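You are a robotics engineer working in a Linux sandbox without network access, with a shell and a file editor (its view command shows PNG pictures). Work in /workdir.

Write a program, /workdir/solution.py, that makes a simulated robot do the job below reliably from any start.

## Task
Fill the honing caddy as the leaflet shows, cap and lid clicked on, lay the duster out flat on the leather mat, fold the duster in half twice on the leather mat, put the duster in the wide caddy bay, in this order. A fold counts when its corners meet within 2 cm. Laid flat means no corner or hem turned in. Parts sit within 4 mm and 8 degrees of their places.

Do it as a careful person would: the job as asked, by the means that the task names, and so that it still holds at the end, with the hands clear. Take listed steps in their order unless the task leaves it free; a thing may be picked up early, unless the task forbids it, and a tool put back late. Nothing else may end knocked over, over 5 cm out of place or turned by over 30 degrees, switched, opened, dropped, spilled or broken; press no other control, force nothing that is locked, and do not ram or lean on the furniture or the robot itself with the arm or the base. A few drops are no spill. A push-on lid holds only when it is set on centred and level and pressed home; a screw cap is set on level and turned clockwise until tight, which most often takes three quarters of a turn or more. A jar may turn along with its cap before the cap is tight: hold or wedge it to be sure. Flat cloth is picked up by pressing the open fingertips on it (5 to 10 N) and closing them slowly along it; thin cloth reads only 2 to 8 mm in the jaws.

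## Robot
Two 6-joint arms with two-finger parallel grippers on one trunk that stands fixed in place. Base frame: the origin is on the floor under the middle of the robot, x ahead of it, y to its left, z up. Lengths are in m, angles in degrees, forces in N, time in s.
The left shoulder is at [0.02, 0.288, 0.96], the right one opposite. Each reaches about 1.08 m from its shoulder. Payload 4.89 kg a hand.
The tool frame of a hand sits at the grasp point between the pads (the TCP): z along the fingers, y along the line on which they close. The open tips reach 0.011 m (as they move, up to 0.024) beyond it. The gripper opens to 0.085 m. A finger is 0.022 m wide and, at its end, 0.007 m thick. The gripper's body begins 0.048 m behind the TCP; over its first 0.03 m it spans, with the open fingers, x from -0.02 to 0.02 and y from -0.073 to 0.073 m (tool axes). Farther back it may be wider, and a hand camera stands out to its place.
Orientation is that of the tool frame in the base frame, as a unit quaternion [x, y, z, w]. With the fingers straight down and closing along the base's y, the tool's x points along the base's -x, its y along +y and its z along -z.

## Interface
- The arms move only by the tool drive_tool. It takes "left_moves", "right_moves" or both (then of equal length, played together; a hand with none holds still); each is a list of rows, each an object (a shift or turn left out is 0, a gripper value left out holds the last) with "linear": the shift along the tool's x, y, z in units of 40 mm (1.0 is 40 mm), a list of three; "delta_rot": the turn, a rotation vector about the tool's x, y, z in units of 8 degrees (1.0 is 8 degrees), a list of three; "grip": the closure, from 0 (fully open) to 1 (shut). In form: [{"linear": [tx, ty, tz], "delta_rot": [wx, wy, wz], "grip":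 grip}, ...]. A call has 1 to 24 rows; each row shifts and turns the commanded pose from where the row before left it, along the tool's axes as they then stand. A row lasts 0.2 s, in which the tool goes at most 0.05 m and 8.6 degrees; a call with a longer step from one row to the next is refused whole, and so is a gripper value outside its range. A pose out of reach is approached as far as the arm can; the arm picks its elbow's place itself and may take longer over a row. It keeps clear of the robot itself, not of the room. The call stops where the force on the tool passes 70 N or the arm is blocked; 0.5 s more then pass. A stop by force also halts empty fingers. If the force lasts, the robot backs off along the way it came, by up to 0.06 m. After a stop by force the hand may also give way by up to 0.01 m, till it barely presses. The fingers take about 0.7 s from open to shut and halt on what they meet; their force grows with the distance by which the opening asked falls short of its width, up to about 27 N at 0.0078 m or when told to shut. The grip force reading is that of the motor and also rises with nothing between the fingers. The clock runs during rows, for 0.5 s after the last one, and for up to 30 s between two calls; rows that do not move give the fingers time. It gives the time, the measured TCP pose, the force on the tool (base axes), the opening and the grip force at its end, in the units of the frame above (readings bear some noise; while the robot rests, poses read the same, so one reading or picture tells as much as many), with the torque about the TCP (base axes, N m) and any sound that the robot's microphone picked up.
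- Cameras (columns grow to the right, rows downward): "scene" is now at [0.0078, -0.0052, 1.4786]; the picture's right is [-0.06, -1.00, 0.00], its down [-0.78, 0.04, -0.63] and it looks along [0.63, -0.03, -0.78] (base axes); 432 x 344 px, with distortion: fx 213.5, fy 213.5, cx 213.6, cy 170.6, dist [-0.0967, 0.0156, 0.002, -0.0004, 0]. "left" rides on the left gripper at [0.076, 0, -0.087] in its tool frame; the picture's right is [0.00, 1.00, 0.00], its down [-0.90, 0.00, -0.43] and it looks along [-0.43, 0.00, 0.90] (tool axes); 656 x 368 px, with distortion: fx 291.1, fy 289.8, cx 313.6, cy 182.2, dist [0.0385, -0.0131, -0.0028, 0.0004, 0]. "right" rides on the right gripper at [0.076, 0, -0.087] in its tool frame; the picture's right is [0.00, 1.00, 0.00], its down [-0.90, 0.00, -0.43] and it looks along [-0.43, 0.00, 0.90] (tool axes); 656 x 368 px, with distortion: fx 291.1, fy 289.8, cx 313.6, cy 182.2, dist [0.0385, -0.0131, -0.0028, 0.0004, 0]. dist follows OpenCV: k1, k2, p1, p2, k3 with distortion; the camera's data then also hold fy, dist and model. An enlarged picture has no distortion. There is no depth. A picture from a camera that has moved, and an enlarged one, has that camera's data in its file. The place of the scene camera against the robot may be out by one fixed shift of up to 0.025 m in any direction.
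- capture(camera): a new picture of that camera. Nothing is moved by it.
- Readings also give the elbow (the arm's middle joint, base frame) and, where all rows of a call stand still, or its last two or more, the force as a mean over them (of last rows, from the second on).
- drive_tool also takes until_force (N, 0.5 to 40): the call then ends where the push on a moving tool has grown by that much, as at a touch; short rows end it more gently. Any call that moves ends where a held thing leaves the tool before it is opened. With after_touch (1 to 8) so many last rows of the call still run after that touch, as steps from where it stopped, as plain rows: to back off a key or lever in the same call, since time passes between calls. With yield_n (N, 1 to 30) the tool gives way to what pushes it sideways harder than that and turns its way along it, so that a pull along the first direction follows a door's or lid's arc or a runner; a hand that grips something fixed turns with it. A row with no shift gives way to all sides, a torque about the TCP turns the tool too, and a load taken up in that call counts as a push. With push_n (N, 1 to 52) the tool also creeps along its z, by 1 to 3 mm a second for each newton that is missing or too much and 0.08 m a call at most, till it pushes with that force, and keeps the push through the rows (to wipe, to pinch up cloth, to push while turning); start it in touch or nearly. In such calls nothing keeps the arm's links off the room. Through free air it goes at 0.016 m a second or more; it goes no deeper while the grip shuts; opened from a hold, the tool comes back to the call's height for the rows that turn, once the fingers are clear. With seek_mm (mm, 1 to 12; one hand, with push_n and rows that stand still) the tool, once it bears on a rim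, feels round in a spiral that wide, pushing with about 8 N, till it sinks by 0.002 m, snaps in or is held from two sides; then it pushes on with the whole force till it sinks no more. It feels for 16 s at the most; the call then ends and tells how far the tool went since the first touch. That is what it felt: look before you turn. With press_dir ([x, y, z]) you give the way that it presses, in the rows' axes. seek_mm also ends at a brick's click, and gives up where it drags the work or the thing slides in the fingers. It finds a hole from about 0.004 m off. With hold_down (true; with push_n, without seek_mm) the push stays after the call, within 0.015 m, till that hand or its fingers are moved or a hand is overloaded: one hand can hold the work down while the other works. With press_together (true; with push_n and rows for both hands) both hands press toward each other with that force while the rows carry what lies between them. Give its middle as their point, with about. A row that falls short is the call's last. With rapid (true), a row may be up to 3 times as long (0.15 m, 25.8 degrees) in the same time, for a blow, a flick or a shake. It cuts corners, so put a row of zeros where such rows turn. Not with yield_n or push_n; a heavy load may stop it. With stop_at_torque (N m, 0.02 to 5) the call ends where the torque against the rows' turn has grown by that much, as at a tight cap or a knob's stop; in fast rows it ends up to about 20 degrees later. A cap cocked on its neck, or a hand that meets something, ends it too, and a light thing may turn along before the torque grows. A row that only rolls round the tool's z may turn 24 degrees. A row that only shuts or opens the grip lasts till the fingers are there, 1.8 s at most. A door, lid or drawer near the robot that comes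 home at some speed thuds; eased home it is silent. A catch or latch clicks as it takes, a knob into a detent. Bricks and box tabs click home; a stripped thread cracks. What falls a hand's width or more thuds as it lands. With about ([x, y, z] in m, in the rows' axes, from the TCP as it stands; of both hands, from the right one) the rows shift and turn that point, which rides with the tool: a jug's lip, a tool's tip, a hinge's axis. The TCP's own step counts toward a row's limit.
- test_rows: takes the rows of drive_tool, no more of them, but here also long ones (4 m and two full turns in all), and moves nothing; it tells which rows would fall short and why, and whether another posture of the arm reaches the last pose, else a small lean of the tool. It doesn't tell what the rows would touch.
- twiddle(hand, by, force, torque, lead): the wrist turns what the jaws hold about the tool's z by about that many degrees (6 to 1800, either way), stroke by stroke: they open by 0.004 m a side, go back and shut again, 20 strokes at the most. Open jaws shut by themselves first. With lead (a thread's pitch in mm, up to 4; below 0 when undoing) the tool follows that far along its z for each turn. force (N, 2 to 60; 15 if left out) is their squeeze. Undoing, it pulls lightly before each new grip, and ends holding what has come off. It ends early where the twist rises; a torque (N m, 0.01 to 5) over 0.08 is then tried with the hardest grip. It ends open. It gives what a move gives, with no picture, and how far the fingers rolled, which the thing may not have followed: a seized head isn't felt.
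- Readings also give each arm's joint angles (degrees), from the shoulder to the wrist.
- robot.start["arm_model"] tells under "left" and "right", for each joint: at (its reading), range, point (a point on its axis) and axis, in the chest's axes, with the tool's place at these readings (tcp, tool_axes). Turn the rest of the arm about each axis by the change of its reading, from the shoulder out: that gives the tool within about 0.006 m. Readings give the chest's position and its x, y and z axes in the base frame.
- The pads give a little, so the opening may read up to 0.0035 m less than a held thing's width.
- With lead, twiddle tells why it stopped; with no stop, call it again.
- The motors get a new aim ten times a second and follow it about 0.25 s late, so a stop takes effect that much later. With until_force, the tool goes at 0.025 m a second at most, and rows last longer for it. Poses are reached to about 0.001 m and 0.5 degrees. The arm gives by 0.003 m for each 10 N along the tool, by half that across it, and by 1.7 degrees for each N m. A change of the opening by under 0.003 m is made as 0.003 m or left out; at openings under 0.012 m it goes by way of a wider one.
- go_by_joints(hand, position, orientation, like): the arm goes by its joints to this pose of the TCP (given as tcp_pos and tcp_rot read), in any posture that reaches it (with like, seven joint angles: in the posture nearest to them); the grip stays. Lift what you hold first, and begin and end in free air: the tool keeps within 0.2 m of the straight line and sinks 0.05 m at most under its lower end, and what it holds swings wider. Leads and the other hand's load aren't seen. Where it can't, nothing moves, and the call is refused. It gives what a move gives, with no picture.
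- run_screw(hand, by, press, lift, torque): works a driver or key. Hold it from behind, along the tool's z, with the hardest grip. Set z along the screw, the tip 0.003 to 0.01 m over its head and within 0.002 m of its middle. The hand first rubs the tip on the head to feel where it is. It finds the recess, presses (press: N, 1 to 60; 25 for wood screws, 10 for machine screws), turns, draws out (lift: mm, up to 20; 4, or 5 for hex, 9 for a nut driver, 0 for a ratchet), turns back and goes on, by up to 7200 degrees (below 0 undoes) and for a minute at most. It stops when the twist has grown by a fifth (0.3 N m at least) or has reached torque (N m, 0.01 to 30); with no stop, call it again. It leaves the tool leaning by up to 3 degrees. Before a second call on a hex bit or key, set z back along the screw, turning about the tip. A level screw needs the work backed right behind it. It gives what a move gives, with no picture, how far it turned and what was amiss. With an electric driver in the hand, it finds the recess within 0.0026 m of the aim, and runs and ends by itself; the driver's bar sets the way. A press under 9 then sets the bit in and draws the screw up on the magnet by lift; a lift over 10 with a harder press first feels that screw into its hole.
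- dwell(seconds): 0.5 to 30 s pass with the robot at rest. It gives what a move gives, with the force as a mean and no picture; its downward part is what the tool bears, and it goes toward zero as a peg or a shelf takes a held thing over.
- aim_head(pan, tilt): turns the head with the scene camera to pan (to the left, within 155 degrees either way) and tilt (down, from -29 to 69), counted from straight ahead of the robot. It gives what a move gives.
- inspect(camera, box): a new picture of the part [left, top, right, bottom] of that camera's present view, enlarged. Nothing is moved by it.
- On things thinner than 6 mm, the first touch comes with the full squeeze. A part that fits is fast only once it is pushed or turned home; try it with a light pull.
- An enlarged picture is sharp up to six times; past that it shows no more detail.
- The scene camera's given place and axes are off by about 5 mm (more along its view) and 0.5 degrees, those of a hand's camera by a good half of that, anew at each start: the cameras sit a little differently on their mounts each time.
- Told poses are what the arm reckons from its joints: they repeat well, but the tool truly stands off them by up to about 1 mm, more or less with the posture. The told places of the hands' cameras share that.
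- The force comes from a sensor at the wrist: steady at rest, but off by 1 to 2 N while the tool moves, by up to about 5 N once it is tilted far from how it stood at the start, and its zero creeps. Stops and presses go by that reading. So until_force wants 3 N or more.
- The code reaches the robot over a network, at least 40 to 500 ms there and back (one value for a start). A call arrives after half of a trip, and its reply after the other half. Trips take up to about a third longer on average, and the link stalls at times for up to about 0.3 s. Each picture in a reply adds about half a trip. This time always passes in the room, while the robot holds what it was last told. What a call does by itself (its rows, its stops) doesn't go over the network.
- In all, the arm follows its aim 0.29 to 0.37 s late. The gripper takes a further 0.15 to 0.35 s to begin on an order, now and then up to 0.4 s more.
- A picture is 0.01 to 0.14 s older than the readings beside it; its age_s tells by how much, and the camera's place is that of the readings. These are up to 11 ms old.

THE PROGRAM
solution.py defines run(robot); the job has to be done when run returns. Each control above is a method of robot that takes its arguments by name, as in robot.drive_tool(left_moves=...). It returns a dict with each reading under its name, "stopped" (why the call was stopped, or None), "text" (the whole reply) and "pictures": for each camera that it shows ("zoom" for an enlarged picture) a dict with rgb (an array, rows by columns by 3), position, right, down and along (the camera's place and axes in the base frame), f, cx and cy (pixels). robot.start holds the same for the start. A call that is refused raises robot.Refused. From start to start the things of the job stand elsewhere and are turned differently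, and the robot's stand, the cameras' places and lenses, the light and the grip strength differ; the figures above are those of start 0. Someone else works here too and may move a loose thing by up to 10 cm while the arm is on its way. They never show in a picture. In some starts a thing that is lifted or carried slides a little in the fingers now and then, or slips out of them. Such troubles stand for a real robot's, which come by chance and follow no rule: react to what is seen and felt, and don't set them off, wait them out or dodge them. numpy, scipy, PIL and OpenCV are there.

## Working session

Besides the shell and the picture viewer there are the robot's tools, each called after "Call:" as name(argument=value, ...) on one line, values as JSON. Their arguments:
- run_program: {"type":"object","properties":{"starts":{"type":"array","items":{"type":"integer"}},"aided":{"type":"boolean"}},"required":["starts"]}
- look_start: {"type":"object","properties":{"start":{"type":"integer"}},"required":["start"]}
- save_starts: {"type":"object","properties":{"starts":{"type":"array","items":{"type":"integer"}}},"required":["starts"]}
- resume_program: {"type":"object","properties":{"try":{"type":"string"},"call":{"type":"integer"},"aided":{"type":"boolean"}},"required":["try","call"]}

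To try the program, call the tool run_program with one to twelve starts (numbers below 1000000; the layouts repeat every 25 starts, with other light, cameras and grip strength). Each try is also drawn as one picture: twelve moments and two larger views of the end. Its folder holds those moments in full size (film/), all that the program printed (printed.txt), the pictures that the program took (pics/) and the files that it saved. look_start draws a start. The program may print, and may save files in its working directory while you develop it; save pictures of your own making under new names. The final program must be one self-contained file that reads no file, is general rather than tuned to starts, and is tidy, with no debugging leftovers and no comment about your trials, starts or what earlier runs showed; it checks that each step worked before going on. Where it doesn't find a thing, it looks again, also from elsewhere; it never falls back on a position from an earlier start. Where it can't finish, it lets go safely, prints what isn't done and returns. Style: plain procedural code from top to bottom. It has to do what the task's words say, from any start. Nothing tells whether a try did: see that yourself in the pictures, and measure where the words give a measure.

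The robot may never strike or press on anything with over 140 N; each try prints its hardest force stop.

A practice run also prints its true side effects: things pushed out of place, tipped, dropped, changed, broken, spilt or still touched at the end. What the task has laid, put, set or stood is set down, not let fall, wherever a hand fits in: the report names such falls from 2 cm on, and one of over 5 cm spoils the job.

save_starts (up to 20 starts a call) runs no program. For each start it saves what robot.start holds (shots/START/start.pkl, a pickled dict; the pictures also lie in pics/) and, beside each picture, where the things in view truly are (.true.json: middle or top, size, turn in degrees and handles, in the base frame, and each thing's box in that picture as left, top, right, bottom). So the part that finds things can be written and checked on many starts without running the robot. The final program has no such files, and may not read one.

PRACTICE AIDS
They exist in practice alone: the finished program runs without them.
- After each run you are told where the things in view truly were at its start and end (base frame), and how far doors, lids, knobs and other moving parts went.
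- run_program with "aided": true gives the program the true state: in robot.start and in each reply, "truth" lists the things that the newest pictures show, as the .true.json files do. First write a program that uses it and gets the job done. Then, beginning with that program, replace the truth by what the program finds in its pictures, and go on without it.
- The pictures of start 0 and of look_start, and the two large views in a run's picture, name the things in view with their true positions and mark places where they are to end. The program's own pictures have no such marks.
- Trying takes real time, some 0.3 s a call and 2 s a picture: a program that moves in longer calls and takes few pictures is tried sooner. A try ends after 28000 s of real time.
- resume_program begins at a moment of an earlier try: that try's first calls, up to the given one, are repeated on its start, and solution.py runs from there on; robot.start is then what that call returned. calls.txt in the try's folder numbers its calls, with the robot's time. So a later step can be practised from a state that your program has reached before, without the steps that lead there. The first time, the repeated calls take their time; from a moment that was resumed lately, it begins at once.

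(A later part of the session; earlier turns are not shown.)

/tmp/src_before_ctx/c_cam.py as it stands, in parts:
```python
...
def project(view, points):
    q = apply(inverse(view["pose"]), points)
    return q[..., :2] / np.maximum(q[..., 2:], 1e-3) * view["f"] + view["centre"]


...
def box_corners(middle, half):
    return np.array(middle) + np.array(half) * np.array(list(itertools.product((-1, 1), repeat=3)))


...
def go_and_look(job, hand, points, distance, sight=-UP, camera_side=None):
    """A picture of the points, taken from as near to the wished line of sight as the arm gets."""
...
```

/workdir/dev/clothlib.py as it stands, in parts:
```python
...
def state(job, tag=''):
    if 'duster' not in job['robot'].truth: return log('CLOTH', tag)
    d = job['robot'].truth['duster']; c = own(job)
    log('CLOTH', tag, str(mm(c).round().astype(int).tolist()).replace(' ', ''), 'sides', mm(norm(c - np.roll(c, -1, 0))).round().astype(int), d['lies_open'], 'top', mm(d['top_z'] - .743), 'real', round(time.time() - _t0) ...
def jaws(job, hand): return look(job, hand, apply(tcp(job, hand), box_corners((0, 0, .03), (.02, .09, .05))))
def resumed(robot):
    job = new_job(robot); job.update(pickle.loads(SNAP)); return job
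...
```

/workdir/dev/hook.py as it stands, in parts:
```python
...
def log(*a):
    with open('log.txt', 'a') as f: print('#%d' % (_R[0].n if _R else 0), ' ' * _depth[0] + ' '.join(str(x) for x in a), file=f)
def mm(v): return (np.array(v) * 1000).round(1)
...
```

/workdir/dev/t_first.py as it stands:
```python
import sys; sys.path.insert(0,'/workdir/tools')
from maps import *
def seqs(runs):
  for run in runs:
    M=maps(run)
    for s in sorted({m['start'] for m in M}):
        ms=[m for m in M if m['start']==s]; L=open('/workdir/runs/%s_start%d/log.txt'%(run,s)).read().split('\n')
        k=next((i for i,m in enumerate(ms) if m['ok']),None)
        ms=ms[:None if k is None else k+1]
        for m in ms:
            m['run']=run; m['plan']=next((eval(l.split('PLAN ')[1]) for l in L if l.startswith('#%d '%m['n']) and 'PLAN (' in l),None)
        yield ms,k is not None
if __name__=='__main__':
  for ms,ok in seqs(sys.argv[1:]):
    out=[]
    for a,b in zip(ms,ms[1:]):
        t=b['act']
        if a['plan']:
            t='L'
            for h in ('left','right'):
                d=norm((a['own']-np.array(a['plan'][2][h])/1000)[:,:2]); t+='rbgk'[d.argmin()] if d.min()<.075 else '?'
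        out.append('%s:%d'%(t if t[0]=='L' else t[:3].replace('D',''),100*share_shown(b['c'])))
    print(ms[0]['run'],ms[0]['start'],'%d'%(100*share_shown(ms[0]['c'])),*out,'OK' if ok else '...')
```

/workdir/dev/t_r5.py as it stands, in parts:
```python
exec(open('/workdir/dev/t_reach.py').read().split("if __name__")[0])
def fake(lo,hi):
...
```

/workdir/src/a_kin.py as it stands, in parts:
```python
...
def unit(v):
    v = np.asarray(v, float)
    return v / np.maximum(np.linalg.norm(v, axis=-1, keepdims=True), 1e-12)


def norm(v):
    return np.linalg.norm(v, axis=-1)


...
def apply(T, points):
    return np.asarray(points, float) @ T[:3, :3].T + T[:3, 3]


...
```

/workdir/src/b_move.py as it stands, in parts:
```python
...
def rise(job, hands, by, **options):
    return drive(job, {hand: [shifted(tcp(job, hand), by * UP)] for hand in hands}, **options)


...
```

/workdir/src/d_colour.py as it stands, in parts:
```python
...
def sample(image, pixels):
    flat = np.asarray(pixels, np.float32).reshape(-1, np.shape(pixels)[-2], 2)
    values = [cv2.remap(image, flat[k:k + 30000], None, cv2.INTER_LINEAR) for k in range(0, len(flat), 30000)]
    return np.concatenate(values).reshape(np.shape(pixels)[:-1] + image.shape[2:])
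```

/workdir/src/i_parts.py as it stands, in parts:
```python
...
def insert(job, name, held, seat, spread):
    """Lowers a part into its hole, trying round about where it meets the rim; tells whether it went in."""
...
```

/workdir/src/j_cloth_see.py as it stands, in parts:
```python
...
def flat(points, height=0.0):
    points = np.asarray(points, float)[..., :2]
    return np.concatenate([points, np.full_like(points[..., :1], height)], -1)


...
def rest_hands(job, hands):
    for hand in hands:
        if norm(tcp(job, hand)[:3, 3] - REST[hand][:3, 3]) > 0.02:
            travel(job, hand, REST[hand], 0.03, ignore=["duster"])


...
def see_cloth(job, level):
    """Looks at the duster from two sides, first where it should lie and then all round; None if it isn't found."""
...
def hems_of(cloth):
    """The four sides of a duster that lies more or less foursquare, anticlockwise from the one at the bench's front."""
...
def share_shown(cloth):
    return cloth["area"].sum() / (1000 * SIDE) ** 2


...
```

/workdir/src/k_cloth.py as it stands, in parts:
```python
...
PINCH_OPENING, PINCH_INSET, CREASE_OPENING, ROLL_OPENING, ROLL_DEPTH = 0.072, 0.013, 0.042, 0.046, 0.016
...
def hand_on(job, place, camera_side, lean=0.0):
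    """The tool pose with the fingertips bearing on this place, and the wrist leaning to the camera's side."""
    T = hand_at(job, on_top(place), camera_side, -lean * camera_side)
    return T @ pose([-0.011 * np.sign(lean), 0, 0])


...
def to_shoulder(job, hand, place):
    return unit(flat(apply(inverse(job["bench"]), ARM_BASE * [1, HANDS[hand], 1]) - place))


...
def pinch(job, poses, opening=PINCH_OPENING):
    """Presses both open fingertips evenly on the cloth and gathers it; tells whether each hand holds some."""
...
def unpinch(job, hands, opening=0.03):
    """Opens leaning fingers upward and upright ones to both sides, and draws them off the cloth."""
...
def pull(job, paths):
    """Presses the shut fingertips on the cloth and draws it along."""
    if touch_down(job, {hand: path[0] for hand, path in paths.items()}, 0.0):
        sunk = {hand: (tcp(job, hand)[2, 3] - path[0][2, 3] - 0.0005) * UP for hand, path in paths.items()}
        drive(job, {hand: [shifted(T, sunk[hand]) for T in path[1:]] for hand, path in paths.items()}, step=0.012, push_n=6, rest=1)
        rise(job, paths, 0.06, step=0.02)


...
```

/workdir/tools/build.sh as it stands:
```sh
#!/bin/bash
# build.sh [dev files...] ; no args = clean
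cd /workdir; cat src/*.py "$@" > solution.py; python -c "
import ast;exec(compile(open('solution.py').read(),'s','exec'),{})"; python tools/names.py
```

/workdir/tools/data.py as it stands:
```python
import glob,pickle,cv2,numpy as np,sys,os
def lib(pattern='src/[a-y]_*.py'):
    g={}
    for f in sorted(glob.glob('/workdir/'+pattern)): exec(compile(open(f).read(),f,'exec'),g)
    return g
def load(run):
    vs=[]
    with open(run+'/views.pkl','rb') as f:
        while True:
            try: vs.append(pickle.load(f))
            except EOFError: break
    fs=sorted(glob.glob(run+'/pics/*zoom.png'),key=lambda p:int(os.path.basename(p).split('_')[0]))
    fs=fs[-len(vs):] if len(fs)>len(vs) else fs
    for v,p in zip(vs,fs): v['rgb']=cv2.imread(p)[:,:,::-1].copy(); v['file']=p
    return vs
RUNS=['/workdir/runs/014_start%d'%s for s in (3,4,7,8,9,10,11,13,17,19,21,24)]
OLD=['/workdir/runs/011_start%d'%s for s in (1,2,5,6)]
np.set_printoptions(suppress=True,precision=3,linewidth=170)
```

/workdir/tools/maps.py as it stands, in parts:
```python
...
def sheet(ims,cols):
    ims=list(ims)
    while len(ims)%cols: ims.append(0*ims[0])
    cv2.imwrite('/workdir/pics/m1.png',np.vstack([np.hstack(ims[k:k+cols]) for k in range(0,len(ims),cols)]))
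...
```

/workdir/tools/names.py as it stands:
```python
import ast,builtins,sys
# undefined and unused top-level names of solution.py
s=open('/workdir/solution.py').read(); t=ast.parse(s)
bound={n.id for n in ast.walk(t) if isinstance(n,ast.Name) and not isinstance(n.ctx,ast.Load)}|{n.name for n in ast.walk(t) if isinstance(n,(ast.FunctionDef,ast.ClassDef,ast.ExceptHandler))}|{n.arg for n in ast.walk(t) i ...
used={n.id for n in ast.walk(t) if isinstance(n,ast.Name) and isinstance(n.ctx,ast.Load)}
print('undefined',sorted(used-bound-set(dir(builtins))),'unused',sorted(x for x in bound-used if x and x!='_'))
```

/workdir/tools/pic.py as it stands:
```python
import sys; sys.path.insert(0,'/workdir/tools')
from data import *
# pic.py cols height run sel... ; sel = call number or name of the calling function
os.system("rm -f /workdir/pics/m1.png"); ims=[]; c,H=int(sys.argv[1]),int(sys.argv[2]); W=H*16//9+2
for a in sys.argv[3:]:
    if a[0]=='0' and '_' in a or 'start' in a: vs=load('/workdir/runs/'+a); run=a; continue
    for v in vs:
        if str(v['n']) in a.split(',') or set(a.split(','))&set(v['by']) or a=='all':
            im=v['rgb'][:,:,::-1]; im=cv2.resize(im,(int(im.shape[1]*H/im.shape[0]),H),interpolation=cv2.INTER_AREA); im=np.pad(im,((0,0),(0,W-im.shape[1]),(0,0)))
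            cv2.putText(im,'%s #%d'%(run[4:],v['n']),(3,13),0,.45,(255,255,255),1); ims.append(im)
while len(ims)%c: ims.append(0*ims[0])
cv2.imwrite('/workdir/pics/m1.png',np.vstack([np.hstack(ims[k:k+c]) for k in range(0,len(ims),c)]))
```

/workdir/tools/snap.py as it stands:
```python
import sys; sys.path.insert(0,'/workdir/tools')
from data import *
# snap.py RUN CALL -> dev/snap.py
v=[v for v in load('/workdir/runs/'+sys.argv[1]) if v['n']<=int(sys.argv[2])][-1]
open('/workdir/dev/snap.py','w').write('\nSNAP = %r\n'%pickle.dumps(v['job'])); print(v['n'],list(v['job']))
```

```bash
cd /workdir; cat > dev/t_ear.py <<'E'
import sys; sys.path.insert(0,'/workdir/dev')
from t_first import *
ims=[]; px=130; R=.04; cols=12
for ms,ok in seqs(['051','056','057','058','059']):
    hi=[m for m in ms if share_shown(m['c'])>.955 and not m['ok'] and max(h['fault'] for h in hems_of(m['c']))>.0115]
    if len(hi)<4: continue
    V=load('/workdir/runs/%s_start%d'%(ms[0]['run'],ms[0]['start'])); row=[]
    for m in hi[:cols]:
        v=[v for v in V if v['n']<=m['n']][-1]; c=m['c']; H=hems_of(c)
        k=np.argmax([norm(h['corners'][0]-h['ends'][0])+.5*min(h['fault'],H[i-1]['fault']) for i,h in enumerate(H)]); mid=H[k]['corners'][0]+.025*unit(c['rim'].mean(0)-H[k]['corners'][0])
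        g=np.linspace(-R,R,px); grid=mid+flat(np.dstack(np.meshgrid(g,-g)))
        im=sample(v['rgb'].astype(np.float32),project(v,apply(m['job']['bench'],grid))); im=np.ascontiguousarray(np.clip(im*205/np.percentile(im[...,0],90),0,255).astype(np.uint8)[:,:,::-1])
        P=lambda p:tuple((((p-mid)[:2]*[1,-1]/R/2+.5)*px).astype(int))
        j=norm(m['own']-mid).argmin(); cv2.circle(im,P(m['own'][j]),2,[(0,0,255),(255,0,0),(0,160,0),(0,0,0)][j],-1)
        cv2.putText(im,'%d %s c%d'%(m['start'],m['act'],k),(2,10),0,.36,(255,255,255),1); cv2.putText(im,'z%d f%d'%(m['own'][j][2]*1000,1000*max(h['fault'] for h in H)),(2,px-3),0,.36,(255,255,255),1); row.append(im)
    ims+=row+[0*row[0]]*(cols-len(row))
sheet(ims,cols)
E
python dev/t_ear.py
```

```text
(no output)
```

View /workdir/pics/m1.png

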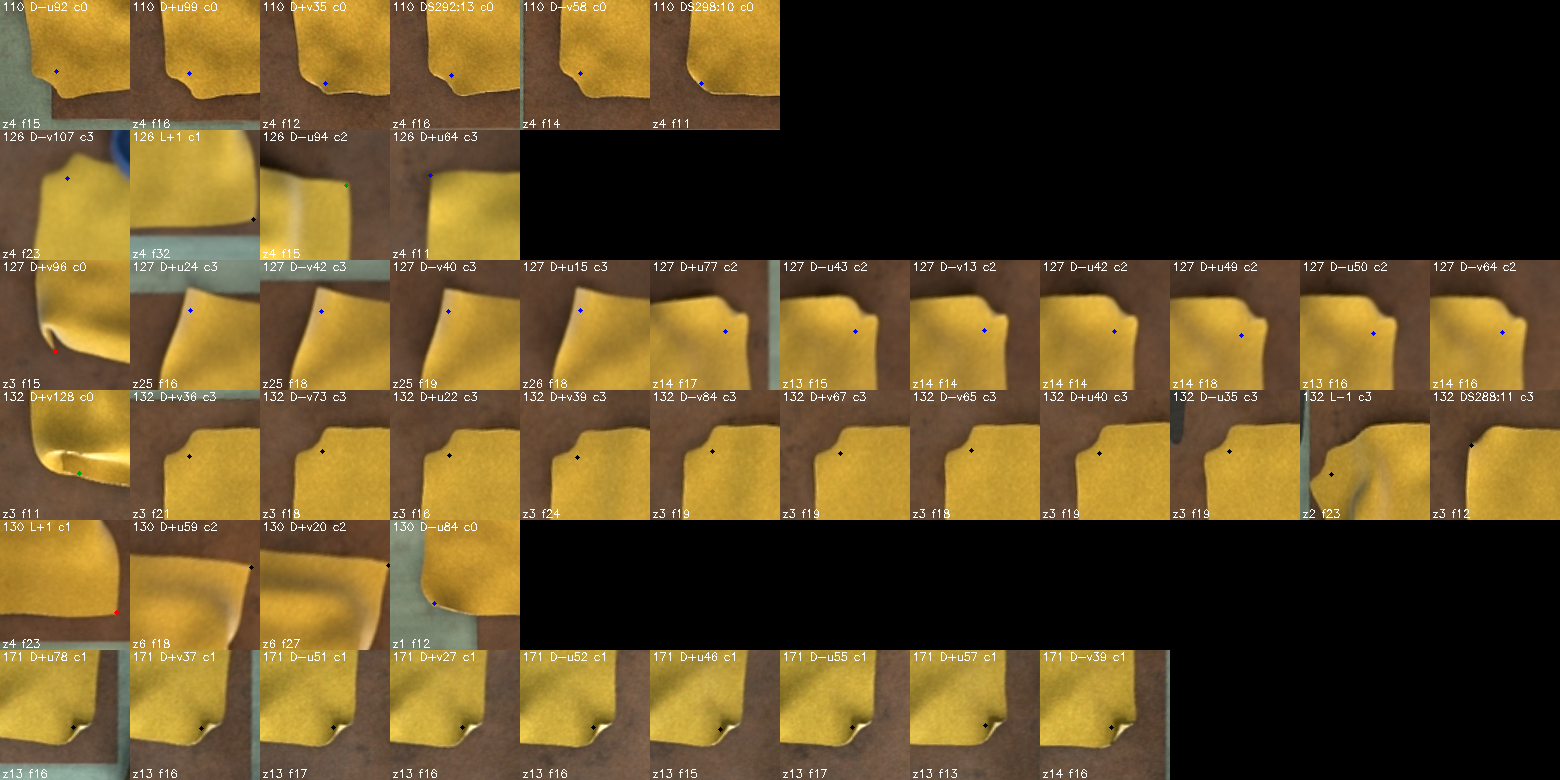

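```bash
cd /workdir; grep -E "SEEN|DRAW|PLAN|CLOTH seen" runs/057_start132/log.txt | head -24 | cut -c1-150; grep -E "SEEN|DRAW|PLAN|CLOTH seen" runs/056_start110/log.txt | head -15 | cut -c1-150; grep -n "def go_and_look" -A26 src/g_survey.py | cut -d- -f2-; grep -n "^REST" src/*.py
```

```text
#21 CLOTH seen [[7,-216,8],[-11,-271,2],[-196,-340,0],[-141,-173,0]] sides [ 58 198 176 154] 0.42 top 50.0 real 53
#21 SEEN area 0.38 120/14 143/22 183/41 182/32 XY [ 57 198 176 154 238 163] 3D 237
#21 PLAN ('-1', 0.15, {'right': [-138.0, -342.0, 0.0], 'left': [-101.0, -223.0, 0.0]})
#49 CLOTH seen [[47,127,4],[93,-113,4],[-111,-98,4],[-138,80,4]] sides [244 205 180 191] 0.76 top 23.0 real 306
#49 SEEN area 0.77 222/11 251/12 178/17 207/23 XY [244 205 180 191 275 301] 3D 301
#49 DRAW +u117
#61 CLOTH seen [[97,119,4],[162,-119,4],[-74,-124,4],[-132,51,4]] sides [246 236 185 239] 0.91 top 16.0 real 341
#61 SEEN area 0.93 245/16 257/10 237/5 205/4 XY [246 236 185 239 297 340] 3D 339
#61 DRAW +v128
#73 CLOTH seen [[116,132,4],[126,-112,4],[-83,-102,4],[-126,122,4]] sides [245 210 229 242] 0.96 top 14.0 real 377
#73 SEEN area 0.98 240/11 252/8 246/5 231/10 XY [245 210 229 242 308 344] 3D 344
#73 DRAW S282:17
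#85 CLOTH seen [[113,130,4],[109,-102,4],[-90,-109,4],[-116,108,4]] sides [232 199 219 229] 0.83 top 18.0 real 413
#85 SEEN area 0.83 220/10 226/9 221/10 215/7 XY [232 199 219 229 314 307] 3D 314
#85 PLAN ('+1', 0.15, {'left': [56.0, 110.0, 3.0], 'right': [49.0, -93.0, 3.0]})
#111 CLOTH seen [[140,106,4],[130,-129,4],[-92,-133,4],[-77,91,4]] sides [235 223 224 218] 0.89 top 17.0 real 593
#111 SEEN area 0.89 215/8 234/24 229/10 240/16 XY [235 223 224 218 333 302] 3D 333
#111 DRAW +v36
#123 CLOTH seen [[148,130,4],[133,-113,4],[-102,-107,6],[-84,121,4]] sides [244 234 228 233] 0.96 top 12.0 real 628
#123 SEEN area 0.98 230/6 246/12 242/21 246/13 XY [244 234 228 233 344 319] 3D 344
#123 DRAW -v73
#135 CLOTH seen [[143,74,4],[130,-171,2],[-111,-163,6],[-87,67,4]] sides [246 241 231 230] 1.0 top 8.0 real 667
#135 SEEN area 1.01 245/6 247/6 244/13 242/18 XY [246 241 231 230 348 321] 3D 348
#135 DRAW +u22
#21 CLOTH seen [[23,-239,14],[-9,-295,10],[-208,-329,1],[-142,-143,4]] sides [ 65 202 198 192] 0.47 top 45.0 real 63
#21 SEEN area 0.44 137/20 132/23 213/26 200/29 XY [ 65 202 198 191 249 202] 3D 249
#21 PLAN ('+1', 0.22, {'left': [-164.0, -206.0, 0.0], 'right': [3.0, -245.0, 0.0]})
#51 CLOTH seen [[90,-122,4],[-38,-121,4],[-52,106,12],[56,68,11]] sides [128 228 115 193] 0.56 top 41.0 real 322
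#51 SEEN area 0.55 133/26 210/53 167/21 242/24 XY [128 228 115 192 269 211] 3D 268
#51 PLAN ('-1', 0.15, {'right': [20.0, -108.0, 3.0], 'left': [4.0, 89.0, 3.0]})
#78 CLOTH seen [[26,-170,1],[-48,-108,5],[-147,87,5],[78,66,4]] sides [ 96 219 226 242] 0.67 top 28.0 real 529
#78 SEEN area 0.67 134/16 258/16 227/18 224/18 XY [ 96 219 226 242 310 215] 3D 309
#78 PLAN ('+1', 0.19, {'left': [40.0, 45.0, 3.0], 'right': [-20.0, -124.0, 3.0]})
#107 CLOTH seen [[137,-130,4],[-65,-126,4],[-114,75,10],[116,77,6]] sides [202 207 231 208] 0.8 top 26.0 real 747
#107 SEEN area 0.80 212/15 240/37 197/34 216/9 XY [202 207 230 208 325 272] 3D 324
#107 DRAW -u92
#119 CLOTH seen [[76,-112,4],[-153,-124,4],[-199,95,6],[42,123,7]] sides [229 223 242 238] 0.97 top 10.0 real 794
#119 SEEN area 0.97 241/8 243/7 237/4 236/15 XY [229 223 242 238 344 314] 3D 344
#119 DRAW +u99
src/g_survey.py:5:REST = {"left": pose((0.33, 0.36, 1.03), tool_axes(-UP, (-1, 0, 0))),
```

```bash
cd /workdir; python tools/lays.py 057 230 7 132 127; cp pics/m1.png /tmp/a.png; python tools/lays.py 056 230 7 110; python -c "
import cv2,numpy as np
cv2.imwrite('pics/m1.png',np.vstack([cv2.imread('/tmp/a.png'),cv2.imread('pics/m1.png')]))"
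```

```text
(no output)
```

View /workdir/pics/m1.png

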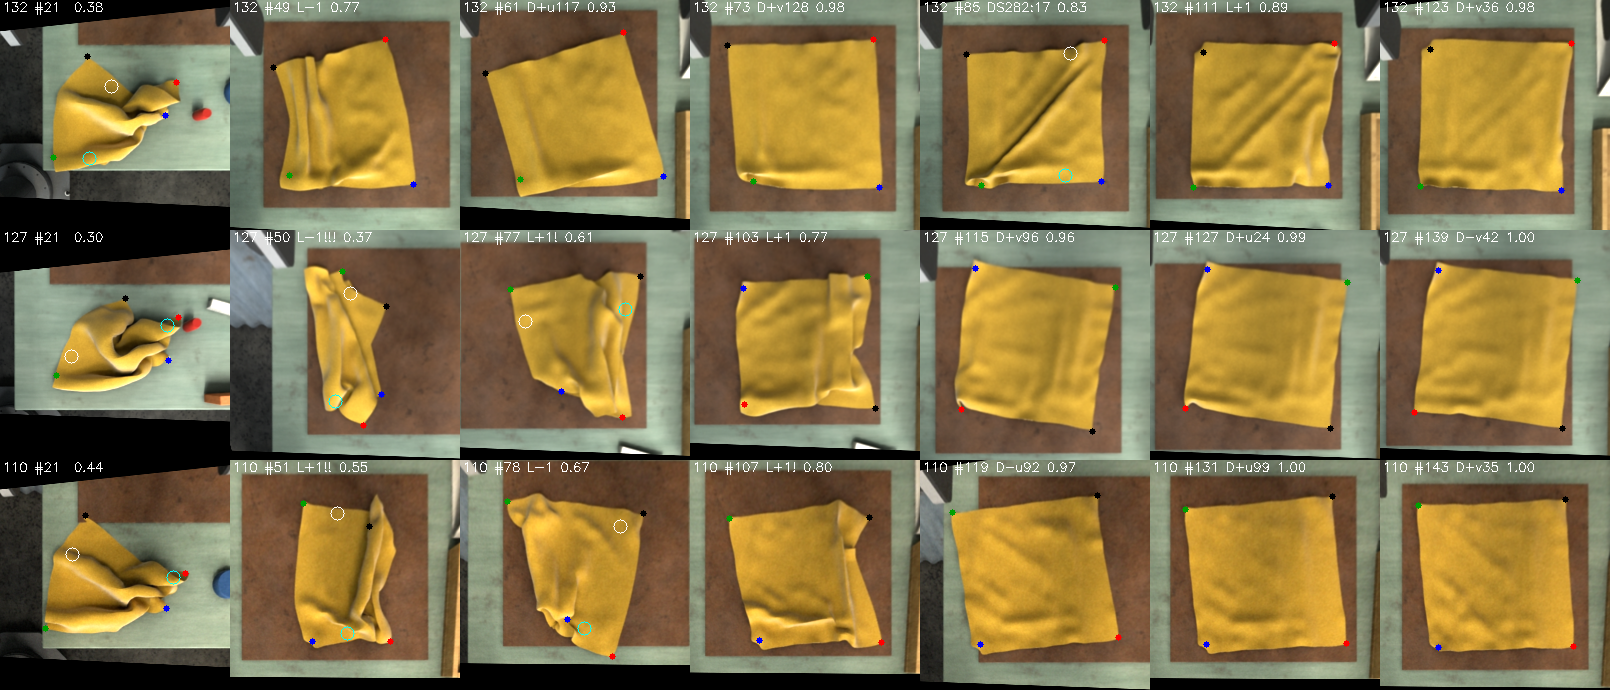

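```bash
cd /workdir; grep -n "def go_and_look" -A22 src/*.py | cut -d- -f3-; python tools/snap.py 057_start132 123; cat > dev/x1.py <<'E'
def peek(job, tip, tag, low=True):
    rest_hands(job, ['left'])
    go_and_look(job, 'right', apply(job['bench'], box_corners(flat(tip, .008), (.035, .035, .005))), .17, job['bench'][:3, :3] @ (.9, .3, -1)); state(job, tag)
def rub(job, hand, a, b, push=6):
    side = to_shoulder(job, hand, a)
    pull(job, {hand: [hand_on(job, p, side, .15) for p in np.linspace(a, b, 8)]})
def experiment(robot):
    job = resumed(robot)
    cloth = see_cloth(job, .003)
    H = hems_of(cloth); k = int(np.argmax([norm(h['corners'][0] - h['ends'][0]) for h in H]))
    tip = flat(H[k]['corners'][0]); inward = unit(flat(cloth['rim'].mean(0) - tip)); log('corner', k, mm(tip))
    peek(job, tip, 'before'); rest_hands(job, ['right'])
    rub(job, 'left', tip + .012 * inward, tip + .032 * inward); peek(job, tip + .02 * inward, 'rubbed in')
    rest_hands(job, ['right'])
    tip = tip + .02 * inward
    if pinch(job, {'left': hand_on(job, tip + .04 * inward, -inward)}, CREASE_OPENING):
        rise(job, ['left'], .03, step=.01, rest=2); jaws(job, 'left'); state(job, 'lifted')
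        rise(job, ['left'], -.03, step=.01, rest=2); unpinch(job, ['left'])
    peek(job, tip, 'pinched')
E
tools/build.sh dev/hook.py dev/clothlib.py dev/snap.py dev/x1.py
```

```text
    """A picture of the points, taken from as near to the wished line of sight as the arm gets."""
    target, solids = np.mean(points, axis=0), obstacles(job)
    outward = unit((target - ARM_BASE * [1, 1 if hand == "right" else -1, 1]) * [1, 1, 0])
    camera_side = -job["bench"][:3, 1] if camera_side is None else camera_side
    for lean, swing in itertools.product((0, 0.12, 0.25, 0.4, 0.6, 0.8, 1.1, 1.5), (0, 30, -30, 60)):
        T = viewing_pose(points, unit(sight) + lean * turn(UP, swing) @ outward, distance, camera_side)
        joints = solve_arm(hand, T, spare=10)
        if joints is not None and distance_to(solids, arm_balls(hand, joints, 0.085)) > 0.02:
            if travel(job, hand, T, opening=0.085, rest=2):
                return look(job, hand, points)
    return None
123 ['things', 'seated', 'heap', 'paint', 'pulls', 'lays', 'chance', 'mount error', 'head', 'bench', 'cloth near']
undefined [] unused ['U', 'V', '__getattr__', '__init__', 'experiment', 'see']
```

Call:
resume_program(try="057_start132", call=123, aided=true)

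```text
start 132: the program ran to its end; ended at 301 s after 34 calls; force stops 0; side effects: none; picture: runs/060_start132/film.png
truly, at the start (base frame, m): honing caddy middle [0.82, -0.248, 0.755], turned -45.0 degrees; coarse bench stone middle [0.715, -0.364, 0.761], turned 139.0 degrees; coarse slip stone middle [0.827, -0.453, 0.746], turned 0.0 degrees; medium bench stone middle [0.625, -0.253, 0.761], turned -45.0 degrees; medium slip stone middle [0.675, -0.413, 0.746], turned 0.0 degrees; fine bench stone middle [1.03, -0.47, 0.761], turned -110.0 degrees; fine slip stone middle [0.581, -0.275, 0.746], turned -135.0 degrees; brass wire brush middle [0.964, -0.428, 0.746], turned -114.0 degrees; honing oil bottle middle [0.928, -0.566, 0.79], turned 1.0 degrees; polishing paste pot middle [1.078, -0.358, 0.764], turned 71.0 degrees; nozzle cap middle [0.489, -0.133, 0.754], turned 66.0 degrees; paste pot lid middle [0.564, -0.153, 0.746], turned -6.0 degrees; duster middle [0.391, -0.041, 0.755], its own corners [[0.502, -0.069, 0.749], [0.451, -0.095, 0.743], [0.271, -0.013, 0.741], [0.428, 0.066, 0.741]], 42% lying open; leather mat top [0.651, 0.092, 0.743], turned -45.0 degrees; wide caddy bay top [0.768, -0.196, 0.748], turned -45.0 degrees
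truly, at the end (base frame, m): honing caddy middle [0.82, -0.248, 0.755], turned -45.0 degrees; coarse bench stone middle [0.715, -0.364, 0.761], turned 139.0 degrees; coarse slip stone middle [0.827, -0.453, 0.746], turned 0.0 degrees; medium bench stone middle [0.625, -0.253, 0.761], turned -45.0 degrees; medium slip stone middle [0.675, -0.413, 0.746], turned 0.0 degrees; fine bench stone middle [1.03, -0.47, 0.761], turned -110.0 degrees; fine slip stone middle [0.581, -0.275, 0.746], turned -135.0 degrees; brass wire brush middle [0.964, -0.428, 0.746], turned -114.0 degrees; honing oil bottle middle [0.928, -0.566, 0.79], turned 1.0 degrees; polishing paste pot middle [1.078, -0.358, 0.764], turned 71.0 degrees; nozzle cap middle [0.489, -0.133, 0.754], turned 66.0 degrees; paste pot lid middle [0.564, -0.153, 0.746], turned -6.0 degrees; duster middle [0.67, 0.085, 0.745], its own corners [[0.844, 0.085, 0.744], [0.663, -0.085, 0.745], [0.504, 0.092, 0.745], [0.67, 0.235, 0.744]], 93% lying open; wide caddy bay top [0.768, -0.196, 0.748], turned -45.0 degrees
calls 30 real 917 cpu 2
```

```bash
cd /workdir; cut -c1-190 runs/060_start132/log.txt; python tools/pic.py 3 290 060_start132 all
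```

```text
#1 . 243.0 {'rapid': True} r4 [ 680.3   -1.1 1072.9] F[0.  0.  1.2] g85.1/0.2 
#3 . 244.7 {'rapid': True} r4 [ 619.5  113.6 1074.8] F[-0.9  0.1 -0.1] g85.1/0.0 
#4 CLOTH seen [[148,130,4],[133,-113,4],[-102,-107,6],[-84,121,4]] sides [244 234 228 233] 0.96 top 12.0 real 798
#4 SEEN area 0.98 230/6 246/12 242/21 245/13 XY [244 234 228 233 344 319] 3D 344
#4 corner 3 [-98.3 140.    0. ]
#5 . 247.2 {'rapid': True} r7 [645.2 300.6 809.8] F[ 0.5  1.  -0.8] g85.1/0.0 
#6 CLOTH before [[148,130,4],[133,-113,4],[-102,-107,6],[-84,121,4]] sides [244 234 228 233] 0.96 top 12.0 real 802
#7 . 251.3 {'rapid': True} r16 [ 449.2 -599.1 1051.5] F[ 0.4 -0.1  1. ] g30.1/0.0 
#8 . 253.4 {'rapid': True} l7 [686.  244.2 838.4] F[1.1 0.4 0.1] g0.0/19.2 
#9 . 255.1 {} l5 [686.  242.9 784.2] F[ 0.8  0.  -0.2] g0.0/18.9 
#10 . 257.0 {'until_force': 5} l5 [686.2 243.4 770.4] F[0.1 0.3 0.7] g0.0/18.6 !! stopped in row 5 (left hand): touch
#11 . 259.4 {'push_n': 6} l8 [686.6 224.6 769.7] F[0.6 4.9 6.9] g0.0/18.7 
#12 . 260.9 {} l4 [686.2 223.5 827.3] F[ 0.4 -0.2 -0.6] g0.0/18.6 
#13 . 263.1 {'rapid': True} l7 [ 330.2  358.7 1030.3] F[0.9 0.3 0. ] g30.1/0.1 
#14 . 267.3 {'rapid': True} r17 [652.7 286.2 809.2] F[ 0.3  0.9 -0.5] g85.1/0.0 
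#15 CLOTH rubbed in [[148,130,4],[133,-113,4],[-102,-107,6],[-74,120,4]] sides [244 234 229 222] 0.96 top 14.0 real 839
#16 . 271.2 {'rapid': True} r15 [ 449.2 -599.4 1050. ] F[ 0.9 -0.5  0.8] g30.4/0.0 
#17 . 273.6 {'rapid': True} l8 [678.5 196.8 838.4] F[0.5 0.8 0. ] g41.9/0.1 
#18 . 275.4 {} l5 [677.4 197.  781. ] F[0.7 0.1 0. ] g41.9/0.1 
#19 . 277.1 {'until_force': 5} l5 [678.2 196.8 767.4] F[0.6 0.5 1.5] g41.9/0.1 !! stopped in row 5 (left hand): touch
#20 . 278.6 {'push_n': 8} l4 [678.3 196.8 767.2] F[-0.7  0.7  7.3] g41.9/0.8 
#21 . 280.1 {'push_n': 8} l4 [678.7 196.9 767.1] F[-0.2  0.6  8.3] g42.8/1.1 
#22 . 281.6 {'push_n': 8} l4 [678.7 196.9 767.1] F[1.  0.  8.4] g42.8/1.5 
#23 . 288.9 {'push_n': 8} l8 [680.4 197.  768.8] F[3.5 0.3 7.7] g2.0/2.6 
#24 . 290.1 {} l4 [677.6 197.4 772.1] F[0.6 0.2 0.2] g0.7/0.1 !! stopped in row 4 (left hand): the held thing left the tool
#25 CLOTH down [[140,134,4],[132,-114,4],[-106,-101,4],[-89,117,4]] sides [248 238 218 229] 0.93 top 14.0 real 905
#26 . 292.2 {} l3 [676.7 197.7 772.1] F[ 0.9  0.1 -0.3] g30.8/0.0 
#27 . 293.9 {} l5 [678.5 197.4 831.8] F[ 0.9  0.4 -0.4] g30.8/0.0 
#27 PINCH 0.0 l30.8/0N
#28 . 296.3 {'rapid': True} l8 [ 329.9  359.2 1030.6] F[ 0.5 -0.3 -0.3] g30.8/0.0 
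#29 . 300.5 {'rapid': True} r17 [652.5 285.7 808.6] F[-0.3  0.9 -0.4] g85.1/0.0 
#30 CLOTH pinched [[140,134,4],[132,-114,4],[-106,-101,4],[-89,118,4]] sides [248 238 219 230] 0.93 top 14.0 real 917
```

View /workdir/pics/m1.png

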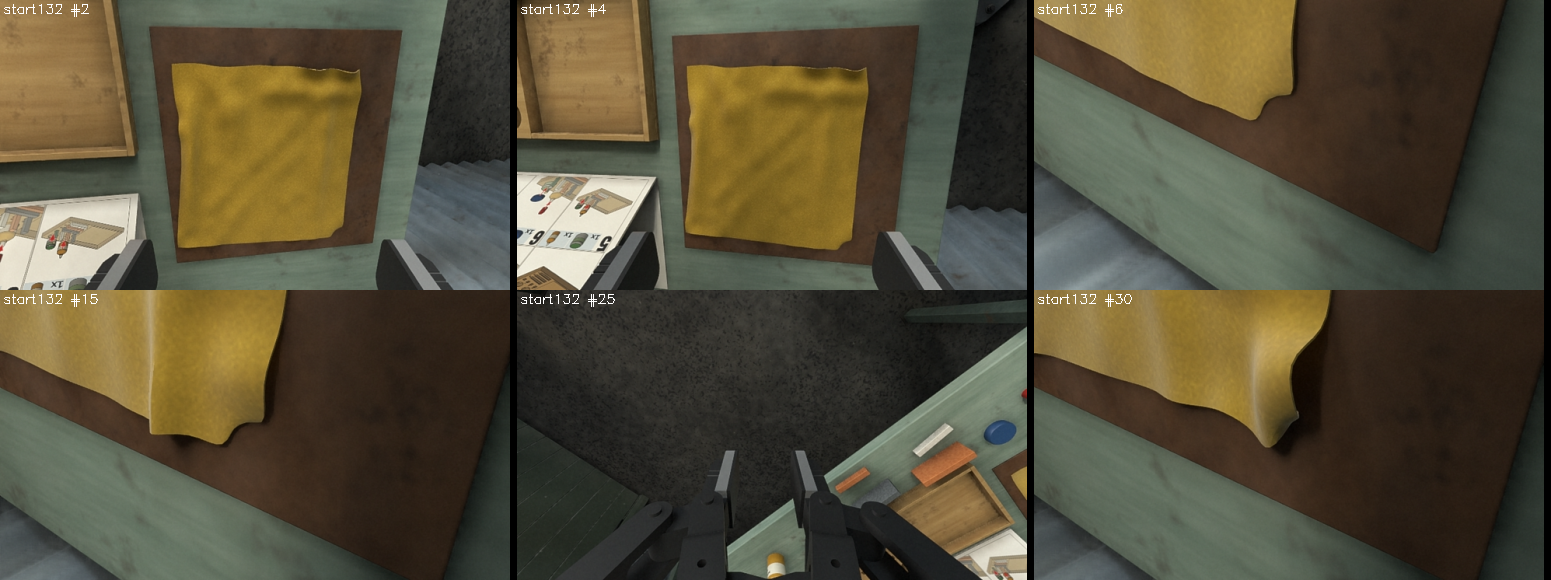

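```bash
cd /workdir && wc -l src/*.py && cat dev/x1.py
```

```text
   181 src/a_kin.py
   141 src/b_move.py
    74 src/c_cam.py
    60 src/d_colour.py
   108 src/e_things.py
   252 src/f_see.py
   122 src/g_survey.py
   148 src/h_plan.py
   288 src/i_parts.py
   167 src/j_cloth_see.py
   436 src/k_cloth.py
    19 src/z_run.py
  1996 total
def peek(job, tip, tag, low=True):
    rest_hands(job, ['left'])
    go_and_look(job, 'right', apply(job['bench'], box_corners(flat(tip, .008), (.035, .035, .005))), .17, job['bench'][:3, :3] @ (.9, .3, -1)); state(job, tag)
def rub(job, hand, a, b, push=6):
    side = to_shoulder(job, hand, a)
    pull(job, {hand: [hand_on(job, p, side, .15) for p in np.linspace(a, b, 8)]})
def experiment(robot):
    job = resumed(robot)
    cloth = see_cloth(job, .003)
    H = hems_of(cloth); k = int(np.argmax([norm(h['corners'][0] - h['ends'][0]) for h in H]))
    tip = flat(H[k]['corners'][0]); inward = unit(flat(cloth['rim'].mean(0) - tip)); log('corner', k, mm(tip))
    peek(job, tip, 'before'); rest_hands(job, ['right'])
    rub(job, 'left', tip + .012 * inward, tip + .032 * inward); peek(job, tip + .02 * inward, 'rubbed in')
    rest_hands(job, ['right'])
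    tip = tip + .02 * inward
    if pinch(job, {'left': hand_on(job, tip + .04 * inward, -inward)}, CREASE_OPENING):
        rise(job, ['left'], .03, step=.01, rest=2); jaws(job, 'left'); state(job, 'lifted')
        rise(job, ['left'], -.03, step=.01, rest=2); unpinch(job, ['left'])
    peek(job, tip, 'pinched')
```

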